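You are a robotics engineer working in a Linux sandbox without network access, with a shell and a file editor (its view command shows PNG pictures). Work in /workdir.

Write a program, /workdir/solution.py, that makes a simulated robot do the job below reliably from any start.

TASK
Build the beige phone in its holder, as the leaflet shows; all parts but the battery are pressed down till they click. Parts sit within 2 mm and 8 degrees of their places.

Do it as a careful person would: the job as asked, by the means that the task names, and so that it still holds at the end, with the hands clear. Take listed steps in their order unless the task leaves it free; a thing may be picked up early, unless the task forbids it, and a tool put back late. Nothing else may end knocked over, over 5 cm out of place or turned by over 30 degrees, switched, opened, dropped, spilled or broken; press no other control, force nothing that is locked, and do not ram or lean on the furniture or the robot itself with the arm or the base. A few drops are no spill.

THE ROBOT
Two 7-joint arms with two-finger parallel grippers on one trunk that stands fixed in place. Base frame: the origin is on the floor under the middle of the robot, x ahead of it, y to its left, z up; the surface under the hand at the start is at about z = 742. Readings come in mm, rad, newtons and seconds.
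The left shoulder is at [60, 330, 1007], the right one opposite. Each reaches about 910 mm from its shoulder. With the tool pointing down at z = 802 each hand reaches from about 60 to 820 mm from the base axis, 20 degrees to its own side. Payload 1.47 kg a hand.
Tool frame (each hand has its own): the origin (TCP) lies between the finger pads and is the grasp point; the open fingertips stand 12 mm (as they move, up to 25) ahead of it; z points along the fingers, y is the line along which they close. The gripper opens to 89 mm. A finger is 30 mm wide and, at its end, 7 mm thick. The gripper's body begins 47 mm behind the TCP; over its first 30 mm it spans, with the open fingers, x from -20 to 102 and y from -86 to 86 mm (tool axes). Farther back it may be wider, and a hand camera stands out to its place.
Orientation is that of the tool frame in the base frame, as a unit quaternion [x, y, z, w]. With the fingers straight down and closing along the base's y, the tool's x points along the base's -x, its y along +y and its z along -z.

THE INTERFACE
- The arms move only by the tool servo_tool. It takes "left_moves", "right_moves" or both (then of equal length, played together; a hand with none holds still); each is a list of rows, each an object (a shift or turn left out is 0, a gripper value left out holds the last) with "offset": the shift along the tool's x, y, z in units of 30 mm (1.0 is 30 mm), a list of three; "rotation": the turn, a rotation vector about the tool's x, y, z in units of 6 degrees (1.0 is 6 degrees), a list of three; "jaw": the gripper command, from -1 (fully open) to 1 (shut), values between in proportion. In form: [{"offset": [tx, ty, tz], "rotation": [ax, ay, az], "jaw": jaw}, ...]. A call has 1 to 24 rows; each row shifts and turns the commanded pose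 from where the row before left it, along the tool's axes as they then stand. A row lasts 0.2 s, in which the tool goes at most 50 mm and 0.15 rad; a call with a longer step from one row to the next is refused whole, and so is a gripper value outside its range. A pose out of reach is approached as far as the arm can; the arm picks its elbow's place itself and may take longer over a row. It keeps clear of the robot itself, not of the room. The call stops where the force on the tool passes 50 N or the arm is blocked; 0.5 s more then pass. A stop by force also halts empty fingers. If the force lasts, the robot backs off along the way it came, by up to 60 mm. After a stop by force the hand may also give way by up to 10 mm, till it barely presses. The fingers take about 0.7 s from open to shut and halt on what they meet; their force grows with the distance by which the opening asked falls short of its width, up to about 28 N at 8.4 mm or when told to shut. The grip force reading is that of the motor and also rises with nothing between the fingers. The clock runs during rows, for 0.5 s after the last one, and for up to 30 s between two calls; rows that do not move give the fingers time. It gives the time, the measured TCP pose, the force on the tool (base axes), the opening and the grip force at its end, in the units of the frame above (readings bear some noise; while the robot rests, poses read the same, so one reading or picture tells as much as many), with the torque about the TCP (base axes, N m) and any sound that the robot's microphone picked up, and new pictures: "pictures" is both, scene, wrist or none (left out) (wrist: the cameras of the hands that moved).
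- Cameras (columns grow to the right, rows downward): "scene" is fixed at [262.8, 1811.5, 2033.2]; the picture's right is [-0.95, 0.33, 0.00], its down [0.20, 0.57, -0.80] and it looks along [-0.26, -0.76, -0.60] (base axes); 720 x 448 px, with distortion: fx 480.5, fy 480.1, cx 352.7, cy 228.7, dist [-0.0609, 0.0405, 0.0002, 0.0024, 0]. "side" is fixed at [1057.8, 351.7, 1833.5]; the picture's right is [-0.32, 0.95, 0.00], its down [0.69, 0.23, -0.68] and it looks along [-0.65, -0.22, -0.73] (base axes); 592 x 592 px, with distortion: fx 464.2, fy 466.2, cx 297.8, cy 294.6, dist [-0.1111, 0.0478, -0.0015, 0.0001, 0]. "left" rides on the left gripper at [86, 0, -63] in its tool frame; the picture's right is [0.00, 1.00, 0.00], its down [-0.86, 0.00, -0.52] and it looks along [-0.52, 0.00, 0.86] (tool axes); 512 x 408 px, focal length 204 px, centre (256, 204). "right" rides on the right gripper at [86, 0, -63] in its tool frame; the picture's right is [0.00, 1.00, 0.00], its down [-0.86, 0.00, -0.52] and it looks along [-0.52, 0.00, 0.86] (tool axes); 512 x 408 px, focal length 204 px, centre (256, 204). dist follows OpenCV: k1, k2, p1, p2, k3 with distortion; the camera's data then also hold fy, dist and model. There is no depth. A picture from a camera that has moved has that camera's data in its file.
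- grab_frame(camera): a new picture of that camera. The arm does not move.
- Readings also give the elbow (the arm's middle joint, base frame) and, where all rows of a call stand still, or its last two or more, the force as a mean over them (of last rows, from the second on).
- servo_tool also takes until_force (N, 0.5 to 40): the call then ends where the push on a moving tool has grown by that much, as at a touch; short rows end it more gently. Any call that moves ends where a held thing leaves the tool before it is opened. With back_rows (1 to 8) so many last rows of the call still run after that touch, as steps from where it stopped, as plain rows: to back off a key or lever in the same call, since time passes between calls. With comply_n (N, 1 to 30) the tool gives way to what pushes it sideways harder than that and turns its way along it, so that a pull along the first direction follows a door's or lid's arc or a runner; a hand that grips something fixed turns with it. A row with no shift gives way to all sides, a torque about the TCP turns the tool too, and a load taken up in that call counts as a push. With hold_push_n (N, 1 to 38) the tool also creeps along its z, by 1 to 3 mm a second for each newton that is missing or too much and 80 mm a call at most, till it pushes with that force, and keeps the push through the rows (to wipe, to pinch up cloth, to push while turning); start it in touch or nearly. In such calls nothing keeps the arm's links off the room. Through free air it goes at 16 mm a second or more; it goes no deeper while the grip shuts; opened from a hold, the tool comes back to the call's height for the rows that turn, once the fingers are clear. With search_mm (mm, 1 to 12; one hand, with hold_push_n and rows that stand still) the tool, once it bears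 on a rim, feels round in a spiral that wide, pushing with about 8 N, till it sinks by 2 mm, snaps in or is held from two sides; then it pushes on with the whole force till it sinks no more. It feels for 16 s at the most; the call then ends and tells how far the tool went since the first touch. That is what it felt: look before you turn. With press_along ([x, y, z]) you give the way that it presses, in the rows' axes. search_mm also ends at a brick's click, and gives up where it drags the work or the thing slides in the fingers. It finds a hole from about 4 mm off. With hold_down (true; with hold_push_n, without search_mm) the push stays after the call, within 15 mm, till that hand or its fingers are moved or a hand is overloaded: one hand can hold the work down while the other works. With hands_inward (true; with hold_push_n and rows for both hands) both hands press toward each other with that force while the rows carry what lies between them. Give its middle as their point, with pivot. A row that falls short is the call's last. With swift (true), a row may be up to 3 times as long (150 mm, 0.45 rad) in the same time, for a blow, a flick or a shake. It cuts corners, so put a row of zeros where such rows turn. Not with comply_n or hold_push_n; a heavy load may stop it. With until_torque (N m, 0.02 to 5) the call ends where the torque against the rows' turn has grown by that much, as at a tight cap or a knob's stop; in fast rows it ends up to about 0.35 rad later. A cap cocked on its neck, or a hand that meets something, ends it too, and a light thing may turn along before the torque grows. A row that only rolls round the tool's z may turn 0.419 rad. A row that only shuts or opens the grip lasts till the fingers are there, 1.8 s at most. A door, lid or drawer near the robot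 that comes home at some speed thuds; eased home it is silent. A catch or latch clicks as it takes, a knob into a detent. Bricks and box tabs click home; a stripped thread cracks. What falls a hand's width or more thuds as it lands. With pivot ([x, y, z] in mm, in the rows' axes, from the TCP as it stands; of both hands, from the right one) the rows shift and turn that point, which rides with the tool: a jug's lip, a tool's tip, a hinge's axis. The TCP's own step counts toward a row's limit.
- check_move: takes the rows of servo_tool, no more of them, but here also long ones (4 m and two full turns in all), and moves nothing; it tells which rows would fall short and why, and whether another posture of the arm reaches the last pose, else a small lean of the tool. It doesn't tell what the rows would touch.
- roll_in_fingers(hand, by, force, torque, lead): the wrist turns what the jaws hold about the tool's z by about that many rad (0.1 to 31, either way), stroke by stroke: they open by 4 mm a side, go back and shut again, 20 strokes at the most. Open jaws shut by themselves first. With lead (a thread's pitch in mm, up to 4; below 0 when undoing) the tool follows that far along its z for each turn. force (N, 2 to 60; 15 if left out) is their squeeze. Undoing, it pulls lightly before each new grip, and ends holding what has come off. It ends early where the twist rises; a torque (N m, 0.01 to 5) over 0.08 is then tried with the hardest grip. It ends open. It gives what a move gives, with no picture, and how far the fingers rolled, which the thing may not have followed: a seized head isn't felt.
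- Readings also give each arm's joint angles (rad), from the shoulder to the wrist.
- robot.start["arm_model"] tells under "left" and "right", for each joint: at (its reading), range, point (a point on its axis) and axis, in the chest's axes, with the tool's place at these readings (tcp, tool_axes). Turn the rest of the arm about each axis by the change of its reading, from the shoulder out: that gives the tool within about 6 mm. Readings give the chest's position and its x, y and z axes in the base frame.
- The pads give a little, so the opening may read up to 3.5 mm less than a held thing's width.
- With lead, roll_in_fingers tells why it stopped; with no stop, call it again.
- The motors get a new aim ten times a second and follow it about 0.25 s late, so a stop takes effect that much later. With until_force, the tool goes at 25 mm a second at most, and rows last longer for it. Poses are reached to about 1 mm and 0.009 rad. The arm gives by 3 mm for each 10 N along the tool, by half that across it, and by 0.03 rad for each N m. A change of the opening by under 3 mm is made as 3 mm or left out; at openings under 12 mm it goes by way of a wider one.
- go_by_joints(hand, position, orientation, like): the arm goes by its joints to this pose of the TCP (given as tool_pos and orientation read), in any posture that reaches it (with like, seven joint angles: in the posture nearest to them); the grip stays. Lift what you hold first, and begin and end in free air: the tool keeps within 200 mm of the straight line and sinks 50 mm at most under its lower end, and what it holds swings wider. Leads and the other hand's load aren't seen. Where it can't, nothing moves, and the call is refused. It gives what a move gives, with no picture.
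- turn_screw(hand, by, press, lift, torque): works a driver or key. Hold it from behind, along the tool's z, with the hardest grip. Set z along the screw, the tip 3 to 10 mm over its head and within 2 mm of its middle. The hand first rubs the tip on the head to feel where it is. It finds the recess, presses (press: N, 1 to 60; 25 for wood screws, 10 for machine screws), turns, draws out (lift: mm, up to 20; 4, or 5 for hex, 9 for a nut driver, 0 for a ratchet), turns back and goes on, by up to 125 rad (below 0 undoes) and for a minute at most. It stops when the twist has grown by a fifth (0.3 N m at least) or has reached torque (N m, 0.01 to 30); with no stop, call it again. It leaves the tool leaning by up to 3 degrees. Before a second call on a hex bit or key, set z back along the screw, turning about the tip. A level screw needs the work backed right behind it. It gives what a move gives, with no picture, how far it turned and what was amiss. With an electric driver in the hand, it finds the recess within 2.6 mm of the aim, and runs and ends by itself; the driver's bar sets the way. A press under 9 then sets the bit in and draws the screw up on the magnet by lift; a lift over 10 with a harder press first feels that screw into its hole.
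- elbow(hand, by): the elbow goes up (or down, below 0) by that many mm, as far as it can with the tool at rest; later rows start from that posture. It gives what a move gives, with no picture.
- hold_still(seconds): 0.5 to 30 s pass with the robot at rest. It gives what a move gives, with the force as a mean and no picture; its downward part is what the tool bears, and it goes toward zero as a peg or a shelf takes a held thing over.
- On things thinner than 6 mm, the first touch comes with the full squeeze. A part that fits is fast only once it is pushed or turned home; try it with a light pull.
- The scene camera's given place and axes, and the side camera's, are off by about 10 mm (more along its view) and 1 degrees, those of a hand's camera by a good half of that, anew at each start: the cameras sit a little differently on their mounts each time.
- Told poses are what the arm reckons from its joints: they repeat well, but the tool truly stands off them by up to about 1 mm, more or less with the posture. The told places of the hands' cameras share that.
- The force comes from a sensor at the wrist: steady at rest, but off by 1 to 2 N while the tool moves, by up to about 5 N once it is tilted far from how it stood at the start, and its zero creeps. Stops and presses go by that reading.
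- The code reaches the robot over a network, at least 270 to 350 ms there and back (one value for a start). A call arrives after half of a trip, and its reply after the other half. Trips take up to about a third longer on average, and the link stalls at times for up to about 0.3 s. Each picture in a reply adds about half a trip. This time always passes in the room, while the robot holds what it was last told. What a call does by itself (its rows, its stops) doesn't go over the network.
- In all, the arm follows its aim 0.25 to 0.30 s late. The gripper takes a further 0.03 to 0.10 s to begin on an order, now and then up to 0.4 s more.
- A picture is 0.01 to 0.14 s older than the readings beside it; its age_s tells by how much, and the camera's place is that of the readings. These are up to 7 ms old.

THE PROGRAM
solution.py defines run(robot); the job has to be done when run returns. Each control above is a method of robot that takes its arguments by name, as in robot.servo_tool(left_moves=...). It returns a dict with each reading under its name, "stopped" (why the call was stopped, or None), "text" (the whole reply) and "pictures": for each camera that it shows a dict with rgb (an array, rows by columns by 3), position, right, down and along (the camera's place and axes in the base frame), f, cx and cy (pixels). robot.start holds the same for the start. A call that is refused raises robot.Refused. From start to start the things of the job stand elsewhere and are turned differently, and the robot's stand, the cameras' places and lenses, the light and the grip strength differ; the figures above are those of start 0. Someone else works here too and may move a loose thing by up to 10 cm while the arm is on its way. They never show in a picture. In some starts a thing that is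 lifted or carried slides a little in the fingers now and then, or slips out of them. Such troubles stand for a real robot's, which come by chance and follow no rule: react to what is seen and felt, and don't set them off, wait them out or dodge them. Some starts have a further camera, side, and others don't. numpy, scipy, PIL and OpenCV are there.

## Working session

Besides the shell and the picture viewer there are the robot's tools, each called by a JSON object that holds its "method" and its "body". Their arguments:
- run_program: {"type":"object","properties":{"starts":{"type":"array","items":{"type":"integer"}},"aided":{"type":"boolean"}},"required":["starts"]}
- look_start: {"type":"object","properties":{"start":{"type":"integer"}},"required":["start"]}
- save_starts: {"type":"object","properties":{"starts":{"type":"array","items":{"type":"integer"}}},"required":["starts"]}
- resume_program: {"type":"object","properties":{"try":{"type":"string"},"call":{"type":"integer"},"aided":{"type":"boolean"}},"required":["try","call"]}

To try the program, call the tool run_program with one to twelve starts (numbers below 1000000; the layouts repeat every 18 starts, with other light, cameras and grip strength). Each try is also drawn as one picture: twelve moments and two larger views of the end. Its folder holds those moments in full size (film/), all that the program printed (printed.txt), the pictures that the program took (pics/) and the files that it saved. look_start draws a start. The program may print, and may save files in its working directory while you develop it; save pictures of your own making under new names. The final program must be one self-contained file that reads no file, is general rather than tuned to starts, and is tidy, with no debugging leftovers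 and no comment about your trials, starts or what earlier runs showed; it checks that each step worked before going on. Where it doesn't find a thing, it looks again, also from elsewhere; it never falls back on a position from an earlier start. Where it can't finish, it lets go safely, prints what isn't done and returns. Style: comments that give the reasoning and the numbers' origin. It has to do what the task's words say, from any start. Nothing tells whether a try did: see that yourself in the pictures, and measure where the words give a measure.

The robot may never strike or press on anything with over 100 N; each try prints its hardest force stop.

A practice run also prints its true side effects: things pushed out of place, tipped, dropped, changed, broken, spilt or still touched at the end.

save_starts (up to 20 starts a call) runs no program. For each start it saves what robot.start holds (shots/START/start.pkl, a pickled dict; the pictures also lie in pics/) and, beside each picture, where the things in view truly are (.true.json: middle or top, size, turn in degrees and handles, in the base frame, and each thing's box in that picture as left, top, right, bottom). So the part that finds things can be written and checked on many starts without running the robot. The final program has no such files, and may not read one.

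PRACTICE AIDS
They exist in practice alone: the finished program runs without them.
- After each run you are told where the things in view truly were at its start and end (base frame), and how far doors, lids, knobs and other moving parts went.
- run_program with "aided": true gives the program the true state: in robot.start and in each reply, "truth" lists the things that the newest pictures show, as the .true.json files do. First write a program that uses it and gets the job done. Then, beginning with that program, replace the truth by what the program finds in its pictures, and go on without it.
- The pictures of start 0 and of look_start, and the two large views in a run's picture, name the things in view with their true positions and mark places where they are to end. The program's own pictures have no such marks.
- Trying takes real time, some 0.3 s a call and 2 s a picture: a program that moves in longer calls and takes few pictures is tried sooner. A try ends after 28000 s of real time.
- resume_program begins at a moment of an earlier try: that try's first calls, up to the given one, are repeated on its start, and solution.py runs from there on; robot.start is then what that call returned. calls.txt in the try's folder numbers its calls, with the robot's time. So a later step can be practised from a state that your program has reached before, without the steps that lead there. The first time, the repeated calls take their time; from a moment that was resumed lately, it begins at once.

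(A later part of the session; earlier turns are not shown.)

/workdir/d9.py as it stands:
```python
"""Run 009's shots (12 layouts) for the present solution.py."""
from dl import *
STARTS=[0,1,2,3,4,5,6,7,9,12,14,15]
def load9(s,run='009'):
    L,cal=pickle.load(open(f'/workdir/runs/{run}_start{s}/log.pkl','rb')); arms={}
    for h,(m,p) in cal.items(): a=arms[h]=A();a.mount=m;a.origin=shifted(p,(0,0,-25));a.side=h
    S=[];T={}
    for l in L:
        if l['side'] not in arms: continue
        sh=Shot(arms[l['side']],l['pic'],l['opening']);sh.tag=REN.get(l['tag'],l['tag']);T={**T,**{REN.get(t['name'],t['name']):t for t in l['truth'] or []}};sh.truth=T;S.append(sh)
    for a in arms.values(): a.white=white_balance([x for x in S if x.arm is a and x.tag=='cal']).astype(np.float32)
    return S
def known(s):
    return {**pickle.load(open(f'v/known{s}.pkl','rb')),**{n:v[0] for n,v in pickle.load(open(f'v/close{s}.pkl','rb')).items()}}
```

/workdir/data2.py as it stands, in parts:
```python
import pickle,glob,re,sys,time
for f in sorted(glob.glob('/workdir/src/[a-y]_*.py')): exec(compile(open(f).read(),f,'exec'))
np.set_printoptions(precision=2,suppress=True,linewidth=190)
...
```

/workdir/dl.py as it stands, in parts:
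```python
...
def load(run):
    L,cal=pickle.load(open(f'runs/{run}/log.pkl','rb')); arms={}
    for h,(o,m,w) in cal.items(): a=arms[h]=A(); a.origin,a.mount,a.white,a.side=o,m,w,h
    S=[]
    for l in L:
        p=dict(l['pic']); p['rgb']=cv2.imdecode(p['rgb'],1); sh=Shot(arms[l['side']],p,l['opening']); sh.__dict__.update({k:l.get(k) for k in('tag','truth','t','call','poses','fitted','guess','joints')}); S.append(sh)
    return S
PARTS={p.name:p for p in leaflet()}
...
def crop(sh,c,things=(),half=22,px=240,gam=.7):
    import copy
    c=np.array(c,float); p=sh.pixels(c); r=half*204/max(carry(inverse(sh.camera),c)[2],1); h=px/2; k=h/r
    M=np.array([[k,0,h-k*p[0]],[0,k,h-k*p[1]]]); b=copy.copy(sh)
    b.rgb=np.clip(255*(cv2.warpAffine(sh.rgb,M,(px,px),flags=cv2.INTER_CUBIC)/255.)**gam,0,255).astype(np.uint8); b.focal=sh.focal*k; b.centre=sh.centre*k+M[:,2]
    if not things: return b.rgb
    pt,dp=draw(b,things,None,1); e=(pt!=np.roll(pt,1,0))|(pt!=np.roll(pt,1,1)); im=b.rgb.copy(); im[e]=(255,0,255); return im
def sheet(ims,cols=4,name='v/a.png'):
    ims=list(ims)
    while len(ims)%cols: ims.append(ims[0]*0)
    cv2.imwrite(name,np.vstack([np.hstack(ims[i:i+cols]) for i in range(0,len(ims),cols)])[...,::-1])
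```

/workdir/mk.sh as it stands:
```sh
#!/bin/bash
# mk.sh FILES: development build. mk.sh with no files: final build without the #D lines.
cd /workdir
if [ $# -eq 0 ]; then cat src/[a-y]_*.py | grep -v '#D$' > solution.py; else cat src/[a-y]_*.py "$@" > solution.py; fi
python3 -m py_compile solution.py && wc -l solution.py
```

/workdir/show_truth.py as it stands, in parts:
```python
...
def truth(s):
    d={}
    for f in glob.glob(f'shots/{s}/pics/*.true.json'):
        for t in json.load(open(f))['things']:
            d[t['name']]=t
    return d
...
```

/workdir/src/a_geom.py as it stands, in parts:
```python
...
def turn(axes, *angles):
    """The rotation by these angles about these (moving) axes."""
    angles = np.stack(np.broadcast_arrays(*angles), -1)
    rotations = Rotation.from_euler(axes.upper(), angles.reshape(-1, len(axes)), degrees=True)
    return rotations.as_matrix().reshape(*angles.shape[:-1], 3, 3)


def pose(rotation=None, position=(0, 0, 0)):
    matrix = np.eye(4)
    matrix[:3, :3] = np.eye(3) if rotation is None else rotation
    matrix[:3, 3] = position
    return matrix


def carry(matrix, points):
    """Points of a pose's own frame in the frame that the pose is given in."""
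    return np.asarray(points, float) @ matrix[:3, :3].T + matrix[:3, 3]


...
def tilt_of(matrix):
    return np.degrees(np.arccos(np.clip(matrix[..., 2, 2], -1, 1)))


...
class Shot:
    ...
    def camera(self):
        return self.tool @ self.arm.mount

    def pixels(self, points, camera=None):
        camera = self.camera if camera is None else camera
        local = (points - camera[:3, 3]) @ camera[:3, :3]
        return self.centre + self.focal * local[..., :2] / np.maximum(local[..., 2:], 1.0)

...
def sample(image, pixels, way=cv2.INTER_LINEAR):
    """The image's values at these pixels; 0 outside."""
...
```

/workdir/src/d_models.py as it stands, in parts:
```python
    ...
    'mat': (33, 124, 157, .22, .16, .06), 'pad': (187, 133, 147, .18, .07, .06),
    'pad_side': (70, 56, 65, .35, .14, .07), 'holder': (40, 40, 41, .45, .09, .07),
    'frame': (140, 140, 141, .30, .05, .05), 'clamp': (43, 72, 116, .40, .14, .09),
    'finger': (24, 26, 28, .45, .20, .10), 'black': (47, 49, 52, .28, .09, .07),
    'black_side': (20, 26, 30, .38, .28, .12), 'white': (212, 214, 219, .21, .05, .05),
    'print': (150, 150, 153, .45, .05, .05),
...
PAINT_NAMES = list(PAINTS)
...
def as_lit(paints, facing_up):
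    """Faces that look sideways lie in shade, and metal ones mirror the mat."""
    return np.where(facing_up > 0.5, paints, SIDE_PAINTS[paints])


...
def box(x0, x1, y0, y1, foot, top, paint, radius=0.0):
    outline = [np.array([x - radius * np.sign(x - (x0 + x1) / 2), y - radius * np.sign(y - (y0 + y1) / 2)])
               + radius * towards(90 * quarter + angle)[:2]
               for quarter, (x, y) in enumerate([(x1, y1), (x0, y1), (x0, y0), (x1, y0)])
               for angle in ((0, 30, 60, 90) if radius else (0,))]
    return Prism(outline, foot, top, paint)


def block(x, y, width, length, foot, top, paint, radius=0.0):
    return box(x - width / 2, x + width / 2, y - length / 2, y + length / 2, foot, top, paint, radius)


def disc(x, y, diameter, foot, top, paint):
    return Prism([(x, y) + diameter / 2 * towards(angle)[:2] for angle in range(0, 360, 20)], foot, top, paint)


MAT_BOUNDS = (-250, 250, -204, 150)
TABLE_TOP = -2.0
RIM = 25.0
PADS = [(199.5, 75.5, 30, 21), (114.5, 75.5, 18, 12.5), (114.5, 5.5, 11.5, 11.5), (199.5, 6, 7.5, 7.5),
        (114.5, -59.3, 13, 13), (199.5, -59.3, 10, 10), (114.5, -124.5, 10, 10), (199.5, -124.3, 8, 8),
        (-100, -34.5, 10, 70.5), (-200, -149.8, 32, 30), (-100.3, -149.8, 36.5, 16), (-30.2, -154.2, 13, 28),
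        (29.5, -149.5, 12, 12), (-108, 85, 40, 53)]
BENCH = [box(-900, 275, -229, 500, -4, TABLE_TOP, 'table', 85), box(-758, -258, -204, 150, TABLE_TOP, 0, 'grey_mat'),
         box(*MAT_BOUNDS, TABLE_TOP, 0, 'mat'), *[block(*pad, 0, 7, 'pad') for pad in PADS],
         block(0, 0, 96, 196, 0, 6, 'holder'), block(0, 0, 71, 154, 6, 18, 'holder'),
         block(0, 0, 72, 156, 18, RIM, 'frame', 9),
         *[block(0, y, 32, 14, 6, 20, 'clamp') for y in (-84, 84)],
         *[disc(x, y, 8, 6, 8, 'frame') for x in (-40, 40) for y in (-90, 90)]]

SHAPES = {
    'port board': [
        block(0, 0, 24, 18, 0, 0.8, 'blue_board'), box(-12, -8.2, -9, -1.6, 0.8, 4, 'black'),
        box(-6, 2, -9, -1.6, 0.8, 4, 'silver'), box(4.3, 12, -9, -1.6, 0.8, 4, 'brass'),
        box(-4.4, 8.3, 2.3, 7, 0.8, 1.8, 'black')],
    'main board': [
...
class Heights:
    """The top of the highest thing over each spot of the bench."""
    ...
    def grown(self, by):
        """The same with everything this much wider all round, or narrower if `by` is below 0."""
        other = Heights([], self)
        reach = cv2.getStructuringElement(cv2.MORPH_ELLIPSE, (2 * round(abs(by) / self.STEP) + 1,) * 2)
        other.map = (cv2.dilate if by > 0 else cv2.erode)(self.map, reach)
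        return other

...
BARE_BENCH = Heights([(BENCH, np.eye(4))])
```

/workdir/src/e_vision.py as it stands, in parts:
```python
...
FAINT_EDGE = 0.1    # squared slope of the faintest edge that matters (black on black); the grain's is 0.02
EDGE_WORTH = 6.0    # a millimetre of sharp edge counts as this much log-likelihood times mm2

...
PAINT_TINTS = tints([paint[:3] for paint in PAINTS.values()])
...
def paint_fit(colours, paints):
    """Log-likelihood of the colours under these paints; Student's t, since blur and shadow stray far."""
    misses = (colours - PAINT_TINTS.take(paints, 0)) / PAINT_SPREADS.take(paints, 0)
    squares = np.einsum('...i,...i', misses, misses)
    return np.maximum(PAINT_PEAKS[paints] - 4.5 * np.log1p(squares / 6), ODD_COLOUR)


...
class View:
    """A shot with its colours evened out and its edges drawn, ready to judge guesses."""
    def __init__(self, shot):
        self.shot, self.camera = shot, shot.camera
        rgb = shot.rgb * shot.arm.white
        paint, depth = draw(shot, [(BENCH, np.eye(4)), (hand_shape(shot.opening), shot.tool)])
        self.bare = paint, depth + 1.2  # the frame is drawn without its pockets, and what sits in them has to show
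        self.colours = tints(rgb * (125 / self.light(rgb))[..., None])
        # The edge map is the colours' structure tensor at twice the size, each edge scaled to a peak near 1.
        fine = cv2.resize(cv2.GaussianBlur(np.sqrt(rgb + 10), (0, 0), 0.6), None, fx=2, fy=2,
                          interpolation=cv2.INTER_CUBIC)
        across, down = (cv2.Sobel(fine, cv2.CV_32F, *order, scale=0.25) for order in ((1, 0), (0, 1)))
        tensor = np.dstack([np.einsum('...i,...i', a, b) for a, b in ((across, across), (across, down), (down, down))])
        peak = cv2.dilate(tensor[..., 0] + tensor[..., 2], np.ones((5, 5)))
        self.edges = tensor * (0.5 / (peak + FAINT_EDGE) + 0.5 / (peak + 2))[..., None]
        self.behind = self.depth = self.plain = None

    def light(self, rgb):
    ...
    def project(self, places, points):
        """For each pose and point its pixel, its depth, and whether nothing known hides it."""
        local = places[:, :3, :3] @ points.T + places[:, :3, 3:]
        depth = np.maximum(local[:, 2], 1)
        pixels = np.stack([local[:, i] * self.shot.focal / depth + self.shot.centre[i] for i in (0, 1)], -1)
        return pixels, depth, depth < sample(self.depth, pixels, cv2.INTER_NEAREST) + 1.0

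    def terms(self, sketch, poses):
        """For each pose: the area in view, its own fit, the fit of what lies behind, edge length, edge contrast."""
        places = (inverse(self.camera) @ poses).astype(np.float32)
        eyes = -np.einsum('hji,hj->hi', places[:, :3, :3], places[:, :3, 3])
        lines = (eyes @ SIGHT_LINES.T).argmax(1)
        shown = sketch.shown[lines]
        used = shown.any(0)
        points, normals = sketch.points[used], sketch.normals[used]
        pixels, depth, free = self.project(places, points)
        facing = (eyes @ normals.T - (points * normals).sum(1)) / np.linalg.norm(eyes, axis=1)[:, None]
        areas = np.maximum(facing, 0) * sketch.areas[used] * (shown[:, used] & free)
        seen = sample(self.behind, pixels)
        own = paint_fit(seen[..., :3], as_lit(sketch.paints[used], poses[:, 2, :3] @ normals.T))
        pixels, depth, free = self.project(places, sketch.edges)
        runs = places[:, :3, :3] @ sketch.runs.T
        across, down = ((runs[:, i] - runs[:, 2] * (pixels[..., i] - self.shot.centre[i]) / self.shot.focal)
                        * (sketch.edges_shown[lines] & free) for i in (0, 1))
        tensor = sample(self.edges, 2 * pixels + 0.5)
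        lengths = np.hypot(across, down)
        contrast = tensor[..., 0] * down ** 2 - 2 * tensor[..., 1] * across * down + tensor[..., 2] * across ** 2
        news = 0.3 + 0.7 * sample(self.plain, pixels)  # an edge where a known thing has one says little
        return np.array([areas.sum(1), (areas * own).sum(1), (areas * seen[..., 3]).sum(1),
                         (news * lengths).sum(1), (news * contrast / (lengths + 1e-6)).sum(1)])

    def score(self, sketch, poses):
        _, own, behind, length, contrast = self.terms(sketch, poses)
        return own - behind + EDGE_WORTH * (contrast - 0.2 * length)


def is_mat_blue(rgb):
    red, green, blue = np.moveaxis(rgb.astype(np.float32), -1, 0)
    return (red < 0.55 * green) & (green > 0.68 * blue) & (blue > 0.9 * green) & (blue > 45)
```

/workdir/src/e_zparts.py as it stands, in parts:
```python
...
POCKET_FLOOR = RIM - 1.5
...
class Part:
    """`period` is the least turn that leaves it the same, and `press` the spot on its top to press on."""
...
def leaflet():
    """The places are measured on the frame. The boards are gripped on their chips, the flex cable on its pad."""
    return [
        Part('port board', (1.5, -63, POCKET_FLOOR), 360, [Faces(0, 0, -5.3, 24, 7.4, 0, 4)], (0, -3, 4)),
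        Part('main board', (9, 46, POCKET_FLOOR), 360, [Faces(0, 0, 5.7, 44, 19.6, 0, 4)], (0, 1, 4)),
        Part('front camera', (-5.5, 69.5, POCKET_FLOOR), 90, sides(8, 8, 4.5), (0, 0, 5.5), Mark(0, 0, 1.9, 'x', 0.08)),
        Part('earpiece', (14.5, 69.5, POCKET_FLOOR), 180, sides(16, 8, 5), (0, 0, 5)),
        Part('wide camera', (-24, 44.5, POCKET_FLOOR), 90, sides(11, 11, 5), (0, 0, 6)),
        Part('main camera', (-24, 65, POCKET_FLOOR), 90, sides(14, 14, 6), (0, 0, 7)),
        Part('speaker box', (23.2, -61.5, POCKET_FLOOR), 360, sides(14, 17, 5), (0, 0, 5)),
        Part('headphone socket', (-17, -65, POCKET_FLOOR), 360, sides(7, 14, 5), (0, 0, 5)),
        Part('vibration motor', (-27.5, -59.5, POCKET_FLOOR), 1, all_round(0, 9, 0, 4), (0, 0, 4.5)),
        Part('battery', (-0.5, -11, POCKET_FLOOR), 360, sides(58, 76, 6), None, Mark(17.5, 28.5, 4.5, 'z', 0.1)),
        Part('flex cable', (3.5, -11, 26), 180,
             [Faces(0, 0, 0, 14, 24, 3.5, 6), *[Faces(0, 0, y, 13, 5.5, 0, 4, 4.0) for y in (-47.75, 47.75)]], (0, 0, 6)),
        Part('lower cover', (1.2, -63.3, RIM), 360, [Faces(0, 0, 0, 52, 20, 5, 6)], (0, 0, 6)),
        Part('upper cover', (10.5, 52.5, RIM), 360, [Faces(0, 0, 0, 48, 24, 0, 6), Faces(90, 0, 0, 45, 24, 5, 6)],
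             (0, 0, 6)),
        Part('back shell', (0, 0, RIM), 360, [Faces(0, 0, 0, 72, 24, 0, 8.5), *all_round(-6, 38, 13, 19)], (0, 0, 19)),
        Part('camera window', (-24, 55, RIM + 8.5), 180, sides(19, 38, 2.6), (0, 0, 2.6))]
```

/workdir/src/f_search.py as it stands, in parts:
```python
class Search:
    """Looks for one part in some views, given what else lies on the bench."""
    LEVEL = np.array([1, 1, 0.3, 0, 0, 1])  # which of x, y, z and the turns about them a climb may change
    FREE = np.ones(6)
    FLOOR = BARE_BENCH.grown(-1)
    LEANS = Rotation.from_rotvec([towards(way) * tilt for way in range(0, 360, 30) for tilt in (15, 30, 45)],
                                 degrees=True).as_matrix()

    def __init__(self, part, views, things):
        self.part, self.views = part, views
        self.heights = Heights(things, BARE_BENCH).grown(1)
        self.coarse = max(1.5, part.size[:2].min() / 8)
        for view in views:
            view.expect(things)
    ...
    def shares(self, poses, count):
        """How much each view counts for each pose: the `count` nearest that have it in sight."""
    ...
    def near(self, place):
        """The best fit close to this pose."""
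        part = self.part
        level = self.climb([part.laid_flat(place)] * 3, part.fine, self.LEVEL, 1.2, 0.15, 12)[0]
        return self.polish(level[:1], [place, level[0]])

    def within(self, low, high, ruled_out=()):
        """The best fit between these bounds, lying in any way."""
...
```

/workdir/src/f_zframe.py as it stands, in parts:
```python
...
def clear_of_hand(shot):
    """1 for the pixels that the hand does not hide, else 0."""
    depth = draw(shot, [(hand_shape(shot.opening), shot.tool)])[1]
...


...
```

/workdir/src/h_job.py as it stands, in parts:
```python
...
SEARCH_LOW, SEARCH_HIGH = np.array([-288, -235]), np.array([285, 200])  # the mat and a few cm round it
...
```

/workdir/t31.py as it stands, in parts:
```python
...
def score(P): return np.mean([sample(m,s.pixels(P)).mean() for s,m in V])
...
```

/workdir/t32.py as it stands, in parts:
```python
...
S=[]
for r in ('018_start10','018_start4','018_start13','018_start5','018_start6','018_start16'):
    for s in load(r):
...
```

```bash
cd /workdir; cp -r src old/src_018; python3 - <<'E'
import re
def sub(f,a,b,n=1):
    s=open(f).read(); assert s.count(a)>=1,(f,a); open(f,'w').write(s.replace(a,b) if n==0 else s.replace(a,b,n))
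f='src/d_models.py'
sub(f,"""'holder': (40, 40, 41, .45, .09, .07),
    'frame'""","""'holder': (40, 40, 41, .45, .09, .07),
    'holder_side': (15, 52, 62, .40, .35, .10), 'frame'""")
sub(f,"""BENCH = [box(-900, 275, -229, 500, -4, TABLE_TOP, 'table', 85), box(-758, -258, -204, 150, TABLE_TOP, 0, 'grey_mat'),
         box(*MAT_BOUNDS, TABLE_TOP, 0, 'mat'), *[block(*pad, 0, 7, 'pad') for pad in PADS],
         block(0, 0, 96, 196, 0, 6, 'holder'), block(0, 0, 71, 154, 6, 18, 'holder'),
         block(0, 0, 72, 156, 18, RIM, 'frame', 9),
         *[block(0, y, 32, 14, 6, 20, 'clamp') for y in (-84, 84)],
         *[disc(x, y, 8, 6, 8, 'frame') for x in (-40, 40) for y in (-90, 90)]]
""","""HOLDER = [block(-0.5, 0.5, 95, 196, 0, 8, 'holder'), block(-0.5, 0.5, 57, 146, 8, 20, 'black'),
          *[block(-0.5, y, 32, 12, 8, 22, 'clamp') for y in (-83.5, 84.5)],
          *[disc(-0.5, y, 4.5, 22, 23, 'frame') for y in (-83.5, 84.5)],
          *[disc(x, y, 8, 8.5, 9, 'frame') for x in (-39.5, 38.5) for y in (-89, 90)]]
GROUND = [box(-900, 275, -229, 500, -4, TABLE_TOP, 'table', 85), box(-758, -258, -204, 150, TABLE_TOP, 0, 'grey_mat'),
          box(*MAT_BOUNDS, TABLE_TOP, 0, 'mat'), *[block(*pad, 0, 7, 'pad') for pad in PADS], *HOLDER]
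BENCH = GROUND + [block(-0.5, 0.5, 72, 156, 20, RIM, 'frame', 9)]  # the frame overhangs its support
""")
f='src/f_search.py'
sub(f,"""    FLOOR = BARE_BENCH.grown(-1)
""","""    FLOOR = Heights([(GROUND + [block(0, 0, 58, 146, 20, RIM, 'frame')], np.eye(4))]).grown(-1)  # without the overhang
""")
f='src/e_zparts.py'
sub(f,"(-27.5, -59.5, POCKET_FLOOR), 1,","(-27.9, -59.5, POCKET_FLOOR), 1,")
sub(f,"(3.5, -11, 26)","(3.6, -10.9, RIM)")
sub(f,"(1.2, -63.3, RIM)","(0, -62.4, 24)")
sub(f,"(10.5, 52.5, RIM)","(8.8, 52.3, 24)")
sub(f,"Part('back shell', (0, 0, RIM)","Part('back shell', (-0.4, 0.2, POCKET_FLOOR)")
sub(f,"(-24, 55, RIM + 8.5)","(-23, 54.9, 32.5)")
E
./mk.sh dev.py; export OMP_NUM_THREADS=1 OPENBLAS_NUM_THREADS=1; cat > t34.py <<'E'
from dl import *
from d9 import load9,known
S=load('018_start10'); p=PARTS['vibration motor']
def things(s,n): return [(SHAPES[m],P) for m,P in s.poses.items() if P is not None and m!=n]
for ij in [(88,89),(120,121),(124,125)]:
    V=[View(S[i]) for i in ij]; se=Search(p,V,things(S[88],p.name)); f=se.within(np.array([-61,56]),np.array([-11,106])); print(ij,f.pose[:3,3],tilt_of(f.pose),f.score)
    for v in V:
        a,o,b,l,c=v.terms(p.finest,f.pose[None])[:,0]; print('   ',a,(o-b)/p.area,EDGE_WORTH*(c-.2*l)/p.area,o/a,b/a)
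V=[View(s) for s in S[100:120]]; se=Search(p,V,things(S[88],p.name)); f=se.within(SEARCH_LOW,SEARCH_HIGH); print(f.pose[:3,3],tilt_of(f.pose),f.score)
V=[View(s) for s in S[90:96]]; se=Search(p,V,things(S[88],p.name)); f=se.within(SEARCH_LOW,SEARCH_HIGH); print(f.pose[:3,3],tilt_of(f.pose),f.score)
# colours of the holder
for n in('holder','holder_side','black_side','clamp'):
    C=[]
    for s in S[0:14]+S[36:90:3]:
        v=View(s); m=cv2.erode((v.bare[0]==PAINT_NAMES.index(n)).astype(np.uint8),np.ones((2,2)))>0; C.append(v.colours[::2,::2][m])
    C=np.concatenate(C); md=np.median(C,0); mix=np.array([[1/3]*3,[1,-1,0],[0,1,-1]])
    print(n,len(C),np.exp(np.linalg.solve(mix,md))-10,np.round((np.percentile(C,84,0)-np.percentile(C,16,0))/2*100))
E
python3 t34.py
```

```text
1819 solution.py
(88, 89) [-35.9  81.    8.6] 1.2074182697257333e-06 0.7997967592510546
    60.799774 0.09105317751861834 1.5518093164419888 2.1261103 2.0066483
    62.869926 -0.7454793481297346 1.0432610463288476 1.2664392 2.212304
(120, 121) [ 1.8 96.6 12.5] 90.0 1.7866981514503848
    33.093887 0.900688953572129 0.9201134911662364 2.4853413 0.3143228
    0.0 0.0 0.0 nan nan
(124, 125) [-35.8  80.9   8.7] 0.0 1.1031041849376597
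    58.986725 0.5219457627870132 1.9298717197169128 2.616078 1.9102359
    62.632313 -1.0450986370050646 0.8801451049030323 0.7646704 2.0957232
[-35.9  81.1   8.2] 1.9090959104164224e-06 1.9796640236852359
[-34.  -82.3  13.5] 124.63539668263113 3.2256101753254045
holder 52566 [50.8 51.1 51.4] [44.  3.  4.]
holder_side 2203 [ 9.1 39.2 49.1] [24. 47.  5.]
black_side 186 [4.3 4.4 4.4] [38.  7.  7.]
clamp 7576 [ 41.8  72.3 117.6] [43.  5.  3.]/workdir/t34.py:8: RuntimeWarning: invalid value encountered in scalar divide
  a,o,b,l,c=v.terms(p.finest,f.pose[None])[:,0]; print('   ',a,(o-b)/p.area,EDGE_WORTH*(c-.2*l)/p.area,o/a,b/a)
```

```bash
cd /workdir; export OMP_NUM_THREADS=1 OPENBLAS_NUM_THREADS=1; cat t26.py | head -30; cat > t35.py <<'E'
from d9 import *
S=load9(7); c=np.array([38.5,39.5,11.]); ims=[]; ids=[]
for i,s in enumerate(S):
    d=s.camera[:3,3]-c; p=s.pixels(c)
    if 10<p[0]<500 and 10<p[1]<400 and clear_of_hand(s)[int(p[1]),int(p[0])] and np.linalg.norm(d)<220 and d[0]>-.1*d[2]:
        ids.append((i,s.tag,d.round())); ims.append(crop(s,c,(),16,200,.5))
print(ids); sheet(ims[:21],7)
print(S[-1].truth.get('front camera'), S[-1].arm.origin[2,3])
E
python3 t35.py
```

```text
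from d9 import *
S=load9(7); n='front camera'; p=PARTS[n]; K=known(7)
sh=[x for x in S if x.tag==n]; T=true_pose(sh[-1],n); c=carry(T,p.middle)
th=[(SHAPES[m],P) for m,P in K.items() if m!=n]
near=sorted(S,key=lambda x:np.linalg.norm(x.camera[:3,3]-c))[:22]
V=[View(x) for x in near]
for v in V: v.expect([])
V=[v for v in V if v.project(inverse(v.camera)[None],c[None]+3*UP)[2].all()]
se=Search(p,V,th)
G=poses_of(turn('z',np.arange(0,90,6))[:,None],grid_points(np.arange(38,46,.5),np.arange(36,44,.5),[6])[None])
sc=np.array([v.score(p.fine,G)/p.area for v in V]); b=sc.sum(0).argmax(); P=G[b]; print(P[:3,3],bearing(P[:3,0]),sc[:,b])
for v in V: print(v.shot.tag,(v.camera[:3,3]-c).round(),(v.terms(p.fine,P[None])[:,0]).round(), round(Search(p,[v],th).mark_contrast(P),2))
sheet([crop(v.shot,c,[(BENCH,np.eye(4)),(p.prisms,P)],25,300,.55) for v in V],4)
for name,W in (('all',V),('survey',[View(x) for x in S if x.tag=='survey']),('cal',[View(x) for x in S if x.tag=='cal'])):
    se=Search(p,W,th); sp=se.spots((-55,-105),(55,105),()); d=np.linalg.norm(sp[:,:2]-P[:2,3],axis=1)
    f=se.within((-55,-105),(55,105)); print(name,len(sp),np.flatnonzero(d<3)[:3],f.pose[:3,3],f.score,se.near(P).score)
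[(0, 'cal', array([ 12.,   4., 118.])), (1, 'cal', array([ -7., -32., 138.])), (3, 'cal', array([-10.,  30., 117.])), (30, 'front camera', array([10., 12., 93.])), (37, 'cal', array([ 12., -70., 108.])), (42, 'cal', array([ 24., -34., 109.])), (43, 'survey', array([135.,  90., 111.])), (47, 'main board', array([ 69., 121.,  83.])), (48, 'main board', array([ 29., 153.,  84.])), (49, 'port board', array([ -7., 128.,  89.]))]
{'name': 'front camera', 'centre': [633.0, 33.0, 753.0], 'size': [8.0, 8.0, 6.0], 'yaw': -32.0, 'tilt': 0, 'foot_top_z': [750.0, 755.0]} 741.3272791500735
```

View /workdir/v/a.png

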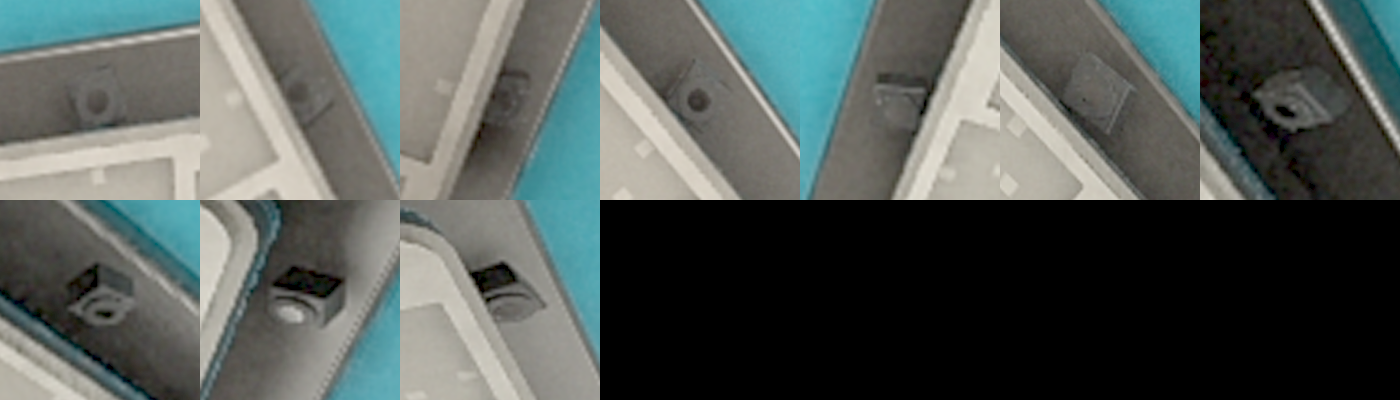

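```bash
cd /workdir; export OMP_NUM_THREADS=1 OPENBLAS_NUM_THREADS=1; cat > ed.py <<'E'
def sub(f,a,b,n=1):
    f='/workdir/src/'+f+'.py'; s=open(f).read(); assert s.count(a)>=1,(f,a); assert n!=1 or s.count(a)==1,('many',f,a); open(f,'w').write(s.replace(a,b))
def between(f,a,b,new):
    """replaces from the start of a up to the start of b (or the end if b is None)"""
    f='/workdir/src/'+f+'.py'; s=open(f).read(); assert s.count(a)==1,(f,a,s.count(a)); i=s.index(a); j=len(s) if b is None else s.index(b,i+1); open(f,'w').write(s[:i]+new+s[j:])
E
python3 - <<'E'
from ed import *
sub('d_models',"'holder': (40, 40, 41, .45, .09, .07),","'holder': (50, 50, 51, .45, .06, .06),")
sub('d_models',"'holder_side': (15, 52, 62, .40, .35, .10)","'holder_side': (9, 39, 49, .35, .45, .10)")
sub('e_vision',"""        self.behind = self.depth = self.plain = None
""","""        # The holder's black plate shines from black to grey, and dark parts on it show by their edges alone.
        holder = np.isin(paint, [PAINT_NAMES.index(name) for name in ('holder', 'holder_side', 'black_side')])
        holder = cv2.resize(cv2.dilate(holder.astype(np.float32), np.ones((3, 3))), rgb.shape[1::-1])
        self.murk = holder * (self.colours[..., 0] < MURKY) * (np.abs(self.colours[..., 1:]).max(-1) < 0.25)
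        self.behind = self.depth = self.plain = None
""")
sub('e_vision',"""        own = paint_fit(seen[..., :3], as_lit(sketch.paints[used], poses[:, 2, :3] @ normals.T))
""","""        paints = as_lit(sketch.paints[used], poses[:, 2, :3] @ normals.T)
        telling = 1 - sample(self.murk, pixels) * (PAINT_TINTS[:, 0] < MURKY)[paints]
        colour = areas * telling * (paint_fit(seen[..., :3], paints) - seen[..., 3])
""")
between('e_vision',"        return np.array([areas.sum(1), (areas * own)","def is_mat_blue","""        by_chance = 0.2 - 0.12 * sample(self.murk, pixels)  # the contrast that an edge in the wrong place has
        return colour.sum(1) + EDGE_WORTH * (news * (contrast / (lengths + 1e-6) - by_chance * lengths)).sum(1)


""")
sub('e_vision','''    def terms(self, sketch, poses):
        """For each pose: the area in view, its own fit, the fit of what lies behind, edge length, edge contrast."""
''','''    def score(self, sketch, poses):
        """For each pose, what its faces' colours and its edges say for it, in log-likelihood times mm2."""
''')
sub('e_vision',"EDGE_WORTH = 6.0 ","MURKY = 4.75        # the lightness of a grey of 105, which the holder's sheen reaches\nEDGE_WORTH = 6.0 ")
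E
./mk.sh dev.py; cat > t34.py <<'E'
from d9 import *
def things(s,n): return [(SHAPES[m],P) for m,P in s.poses.items() if P is not None and m!=n]
LO,HI=np.array([-55,-105]),np.array([55,105])
def rep(tag,p,sh,th,lo=LO,hi=HI):
    V=[View(s) for s in sh]; se=Search(p,V,th); f=se.within(lo,hi)
    print(tag,p.name,*(['none'] if f.pose is None else [f.pose[:3,3],round(tilt_of(f.pose)),round(f.score,2)]),flush=True); return se
S=load('018_start10'); p=PARTS['vibration motor']; th=things(S[88],p.name)
for ij in [(88,89),(120,121),(124,125),range(100,120),range(90,96),range(0,14)]: rep(ij,p,[S[i] for i in ij],th if ij[0] else [])
S=load9(7); p=PARTS['front camera']; th=[(SHAPES[m],P) for m,P in known(7).items() if m!=p.name]
for ij in [(47,48),(48,49),(30,47),(43,47,48,49),[i for i,s in enumerate(S) if s.tag=='survey'],[i for i,s in enumerate(S) if s.tag=='cal']]:
    se=rep(str(ij)[:20],p,[S[i] for i in ij],th); print('     near',round(se.near(pose(turn('z',12),(39,39.5,8))).score,2))
print('negatives')
for r in('018_start4','018_start13'):
    S=load(r)
    for n,k in (('front camera','main board'),('vibration motor','headphone socket'),('earpiece','front camera')):
        sh=[s for s in S if s.tag==k][-2:]; rep(r+' close',PARTS[n],sh,things(sh[0],n))
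        sh=[s for s in S if s.tag=='survey']; rep(r+' survey',PARTS[n],sh,things(S[40],n) if 0 else [(SHAPES[m],P) for m,P in [s for s in S if s.tag=='port board'][0].poses.items() if m!=n and P is not None])
E
time python3 t34.py
```

```text
1822 solution.py
(88, 89) vibration motor [-35.9  81.    8.6] 0 1.41
(120, 121) vibration motor [ 5.1 96.6 11.9] 90 1.84
(124, 125) vibration motor [-35.8  80.9   8.7] 0 1.68
range(100, 120) vibration motor [-35.9  81.1   8.1] 0 2.28
range(90, 96) vibration motor [-40.4 -73.4  13.7] 123 2.35
range(0, 14) vibration motor [-29.4  75.9  12. ] 90 0.04
(47, 48) front camera [38.  -2.6 11.7] 90 1.17
     near 2.34
(48, 49) front camera [38.8 39.2  7.7] 0 2.28
     near 2.27
(30, 47) front camera [38.6 39.9  7.8] 0 1.02
     near 1.01
(43, 47, 48, 49) front camera [38.9 39.5  7.9] 0 2.17
     near 2.16
[6, 7, 8, 9, 10, 11, front camera [38.4 39.2  7.7] 0 1.88
     near 1.88
[0, 1, 2, 3, 4, 5, 3 front camera [38.9 40.1  7.9] 0 1.0
     near 1.01
negatives
018_start4 close front camera [24.3 85.5 12.2] 90 0.38
018_start4 survey front camera [-37.7 -57.7  12. ] 90 0.84
018_start4 close vibration motor [-48.7 -80.7  11.8] 90 1.54
018_start4 survey vibration motor [-23.  -89.3  13.8] 130 1.78
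018_start4 close earpiece [-35.5  80.8  16.2] 90 0.07
018_start4 survey earpiece [-42.3 -54.1  11.7] 90 0.51
018_start13 close front camera [-42.2  11.4  28.2] 90 0.57
018_start13 survey front camera [-36.  -62.8  14.3] 90 0.71
018_start13 close vibration motor [ 38.3 -81.3  13.2] 180 0.75
018_start13 survey vibration motor [-35.4 -78.8  13.6] 180 0.97
018_start13 close earpiece [24.4 88.4 13.3] 180 0.02
018_start13 survey earpiece [-42.  -55.2  11.7] 90 0.44
real	0m40.138s
user	0m37.741s
sys	0m2.072s
```

```bash
cd /workdir; export OMP_NUM_THREADS=1 OPENBLAS_NUM_THREADS=1; cat > t36.py <<'E'
from d9 import *
def things(s,n): return [(SHAPES[m],P) for m,P in s.poses.items() if P is not None and m!=n]
LO,HI=np.array([-55,-105]),np.array([55,105]); ims=[]
def rep(p,sh,th):
    V=[View(s) for s in sh]; se=Search(p,V,th); f=se.within(LO,HI); w=se.shares(f.pose[None],3)[:,0]
    for i in np.argsort(-w)[:2]:
        c=carry(f.pose,p.middle); print(f.pose[:3,3],round(f.score,1),round(w[i],2),V[i].score(p.finest,f.pose[None])/p.area)
        ims.extend([crop(sh[i],c,(),16,240,.6),crop(sh[i],c,[(BENCH,np.eye(4)),(p.prisms,f.pose)],16,240,.6)])
S=load('018_start10'); p=PARTS['vibration motor']; th=things(S[88],p.name)
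for ij in [(120,121),range(90,96)]: rep(p,[S[i] for i in ij],th)
S=load('018_start4'); sh=[s for s in S if s.tag=='headphone socket'][-2:]; rep(p,sh,things(sh[0],p.name))
sheet(ims,4)
E
python3 t36.py
```

```text
[ 5.5 96.6 12. ] 1.8 0.98 [1.9]
[ 5.5 96.6 12. ] 1.8 0.0 [0.]
[-44.9 -74.8  13.5] 2.4 0.85 [2.9]
[-44.9 -74.8  13.5] 2.4 0.09 [-0.7]
[-48.7 -80.8  11.6] 1.5 0.99 [1.6]
[-48.7 -80.8  11.6] 1.5 0.0 [0.]
```

View /workdir/v/a.png

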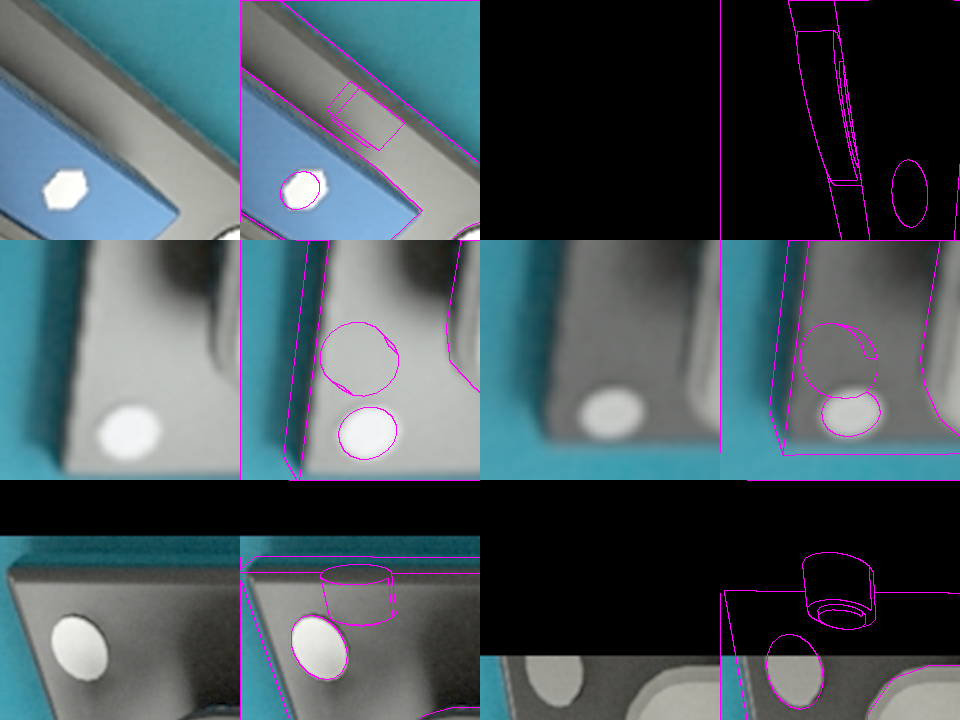

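```bash
cd /workdir; export OMP_NUM_THREADS=1 OPENBLAS_NUM_THREADS=1; python3 - <<'E'
from ed import *
between('e_vision',"        paints = as_lit(sketch.paints[used]","        pixels, depth, free = self.project(places, sketch.edges)","""        own = paint_fit(seen[..., :3], as_lit(sketch.paints[used], poses[:, 2, :3] @ normals.T))
        colour = areas * (own - seen[..., 3]) * (1 - sample(self.murk, pixels))
""")
sub('e_vision',"MURKY = 4.75        # the lightness of a grey of 105, which the holder's sheen reaches","SHEEN = 5.25        # the lightness of a grey of 180, which the holder's sheen reaches")
sub('e_vision',"< MURKY)","< SHEEN)")
sub('e_vision',"shines from black to grey, and dark parts on it show by their edges alone","shines in any grey, so grey and black parts on it show by their edges alone")
E
./mk.sh dev.py; time python3 t34.py
```

```text
1821 solution.py
(88, 89) vibration motor [-35.9  81.    8.5] 0 1.86
(120, 121) vibration motor [-35.9  81.   12.3] 180 1.53
(124, 125) vibration motor [-35.8  80.9   8.6] 0 2.05
range(100, 120) vibration motor [-35.9  81.1   8.3] 0 2.38
range(90, 96) vibration motor [-35.9  81.    8.1] 0 2.02
range(0, 14) vibration motor [-36.   81.    8.3] 0 1.5
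(47, 48) front camera [38.2 -2.  12.1] 90 1.17
     near 2.35
(48, 49) front camera [38.9 39.2  7.7] 0 2.33
     near 2.33
(30, 47) front camera [38.6 39.9  7.8] 0 1.02
     near 1.01
(43, 47, 48, 49) front camera [38.9 39.5  7.9] 0 2.18
     near 2.17
[6, 7, 8, 9, 10, 11, front camera [38.4 39.2  7.7] 0 1.88
     near 1.88
[0, 1, 2, 3, 4, 5, 3 front camera [38.9 40.1  7.8] 0 1.0
     near 1.01
negatives
018_start4 close front camera [24.3 85.5 12.2] 90 0.38
018_start4 survey front camera [-40.2 -73.   11.7] 90 0.87
018_start4 close vibration motor [-48.7 -80.8  11.9] 90 1.2
018_start4 survey vibration motor [-37.6 -55.7  11.9] 90 0.59
018_start4 close earpiece [-39.4  87.7   9.2] 0 0.27
018_start4 survey earpiece [-37.1 -55.1  11.7] 90 0.81
018_start13 close front camera [20.9 89.6  8.3] 0 0.53
018_start13 survey front camera [-41.2 -72.4  11.7] 90 0.8
018_start13 close vibration motor [-36.8 -67.8  11.9] 90 0.68
018_start13 survey vibration motor [10.5 97.8 11.7] 90 0.55
018_start13 close earpiece [-38.5 -42.1  13.8] 66 0.78
018_start13 survey earpiece [-37.4 -52.5  11.7] 90 0.61
real	0m41.294s
user	0m38.675s
sys	0m1.997s
```

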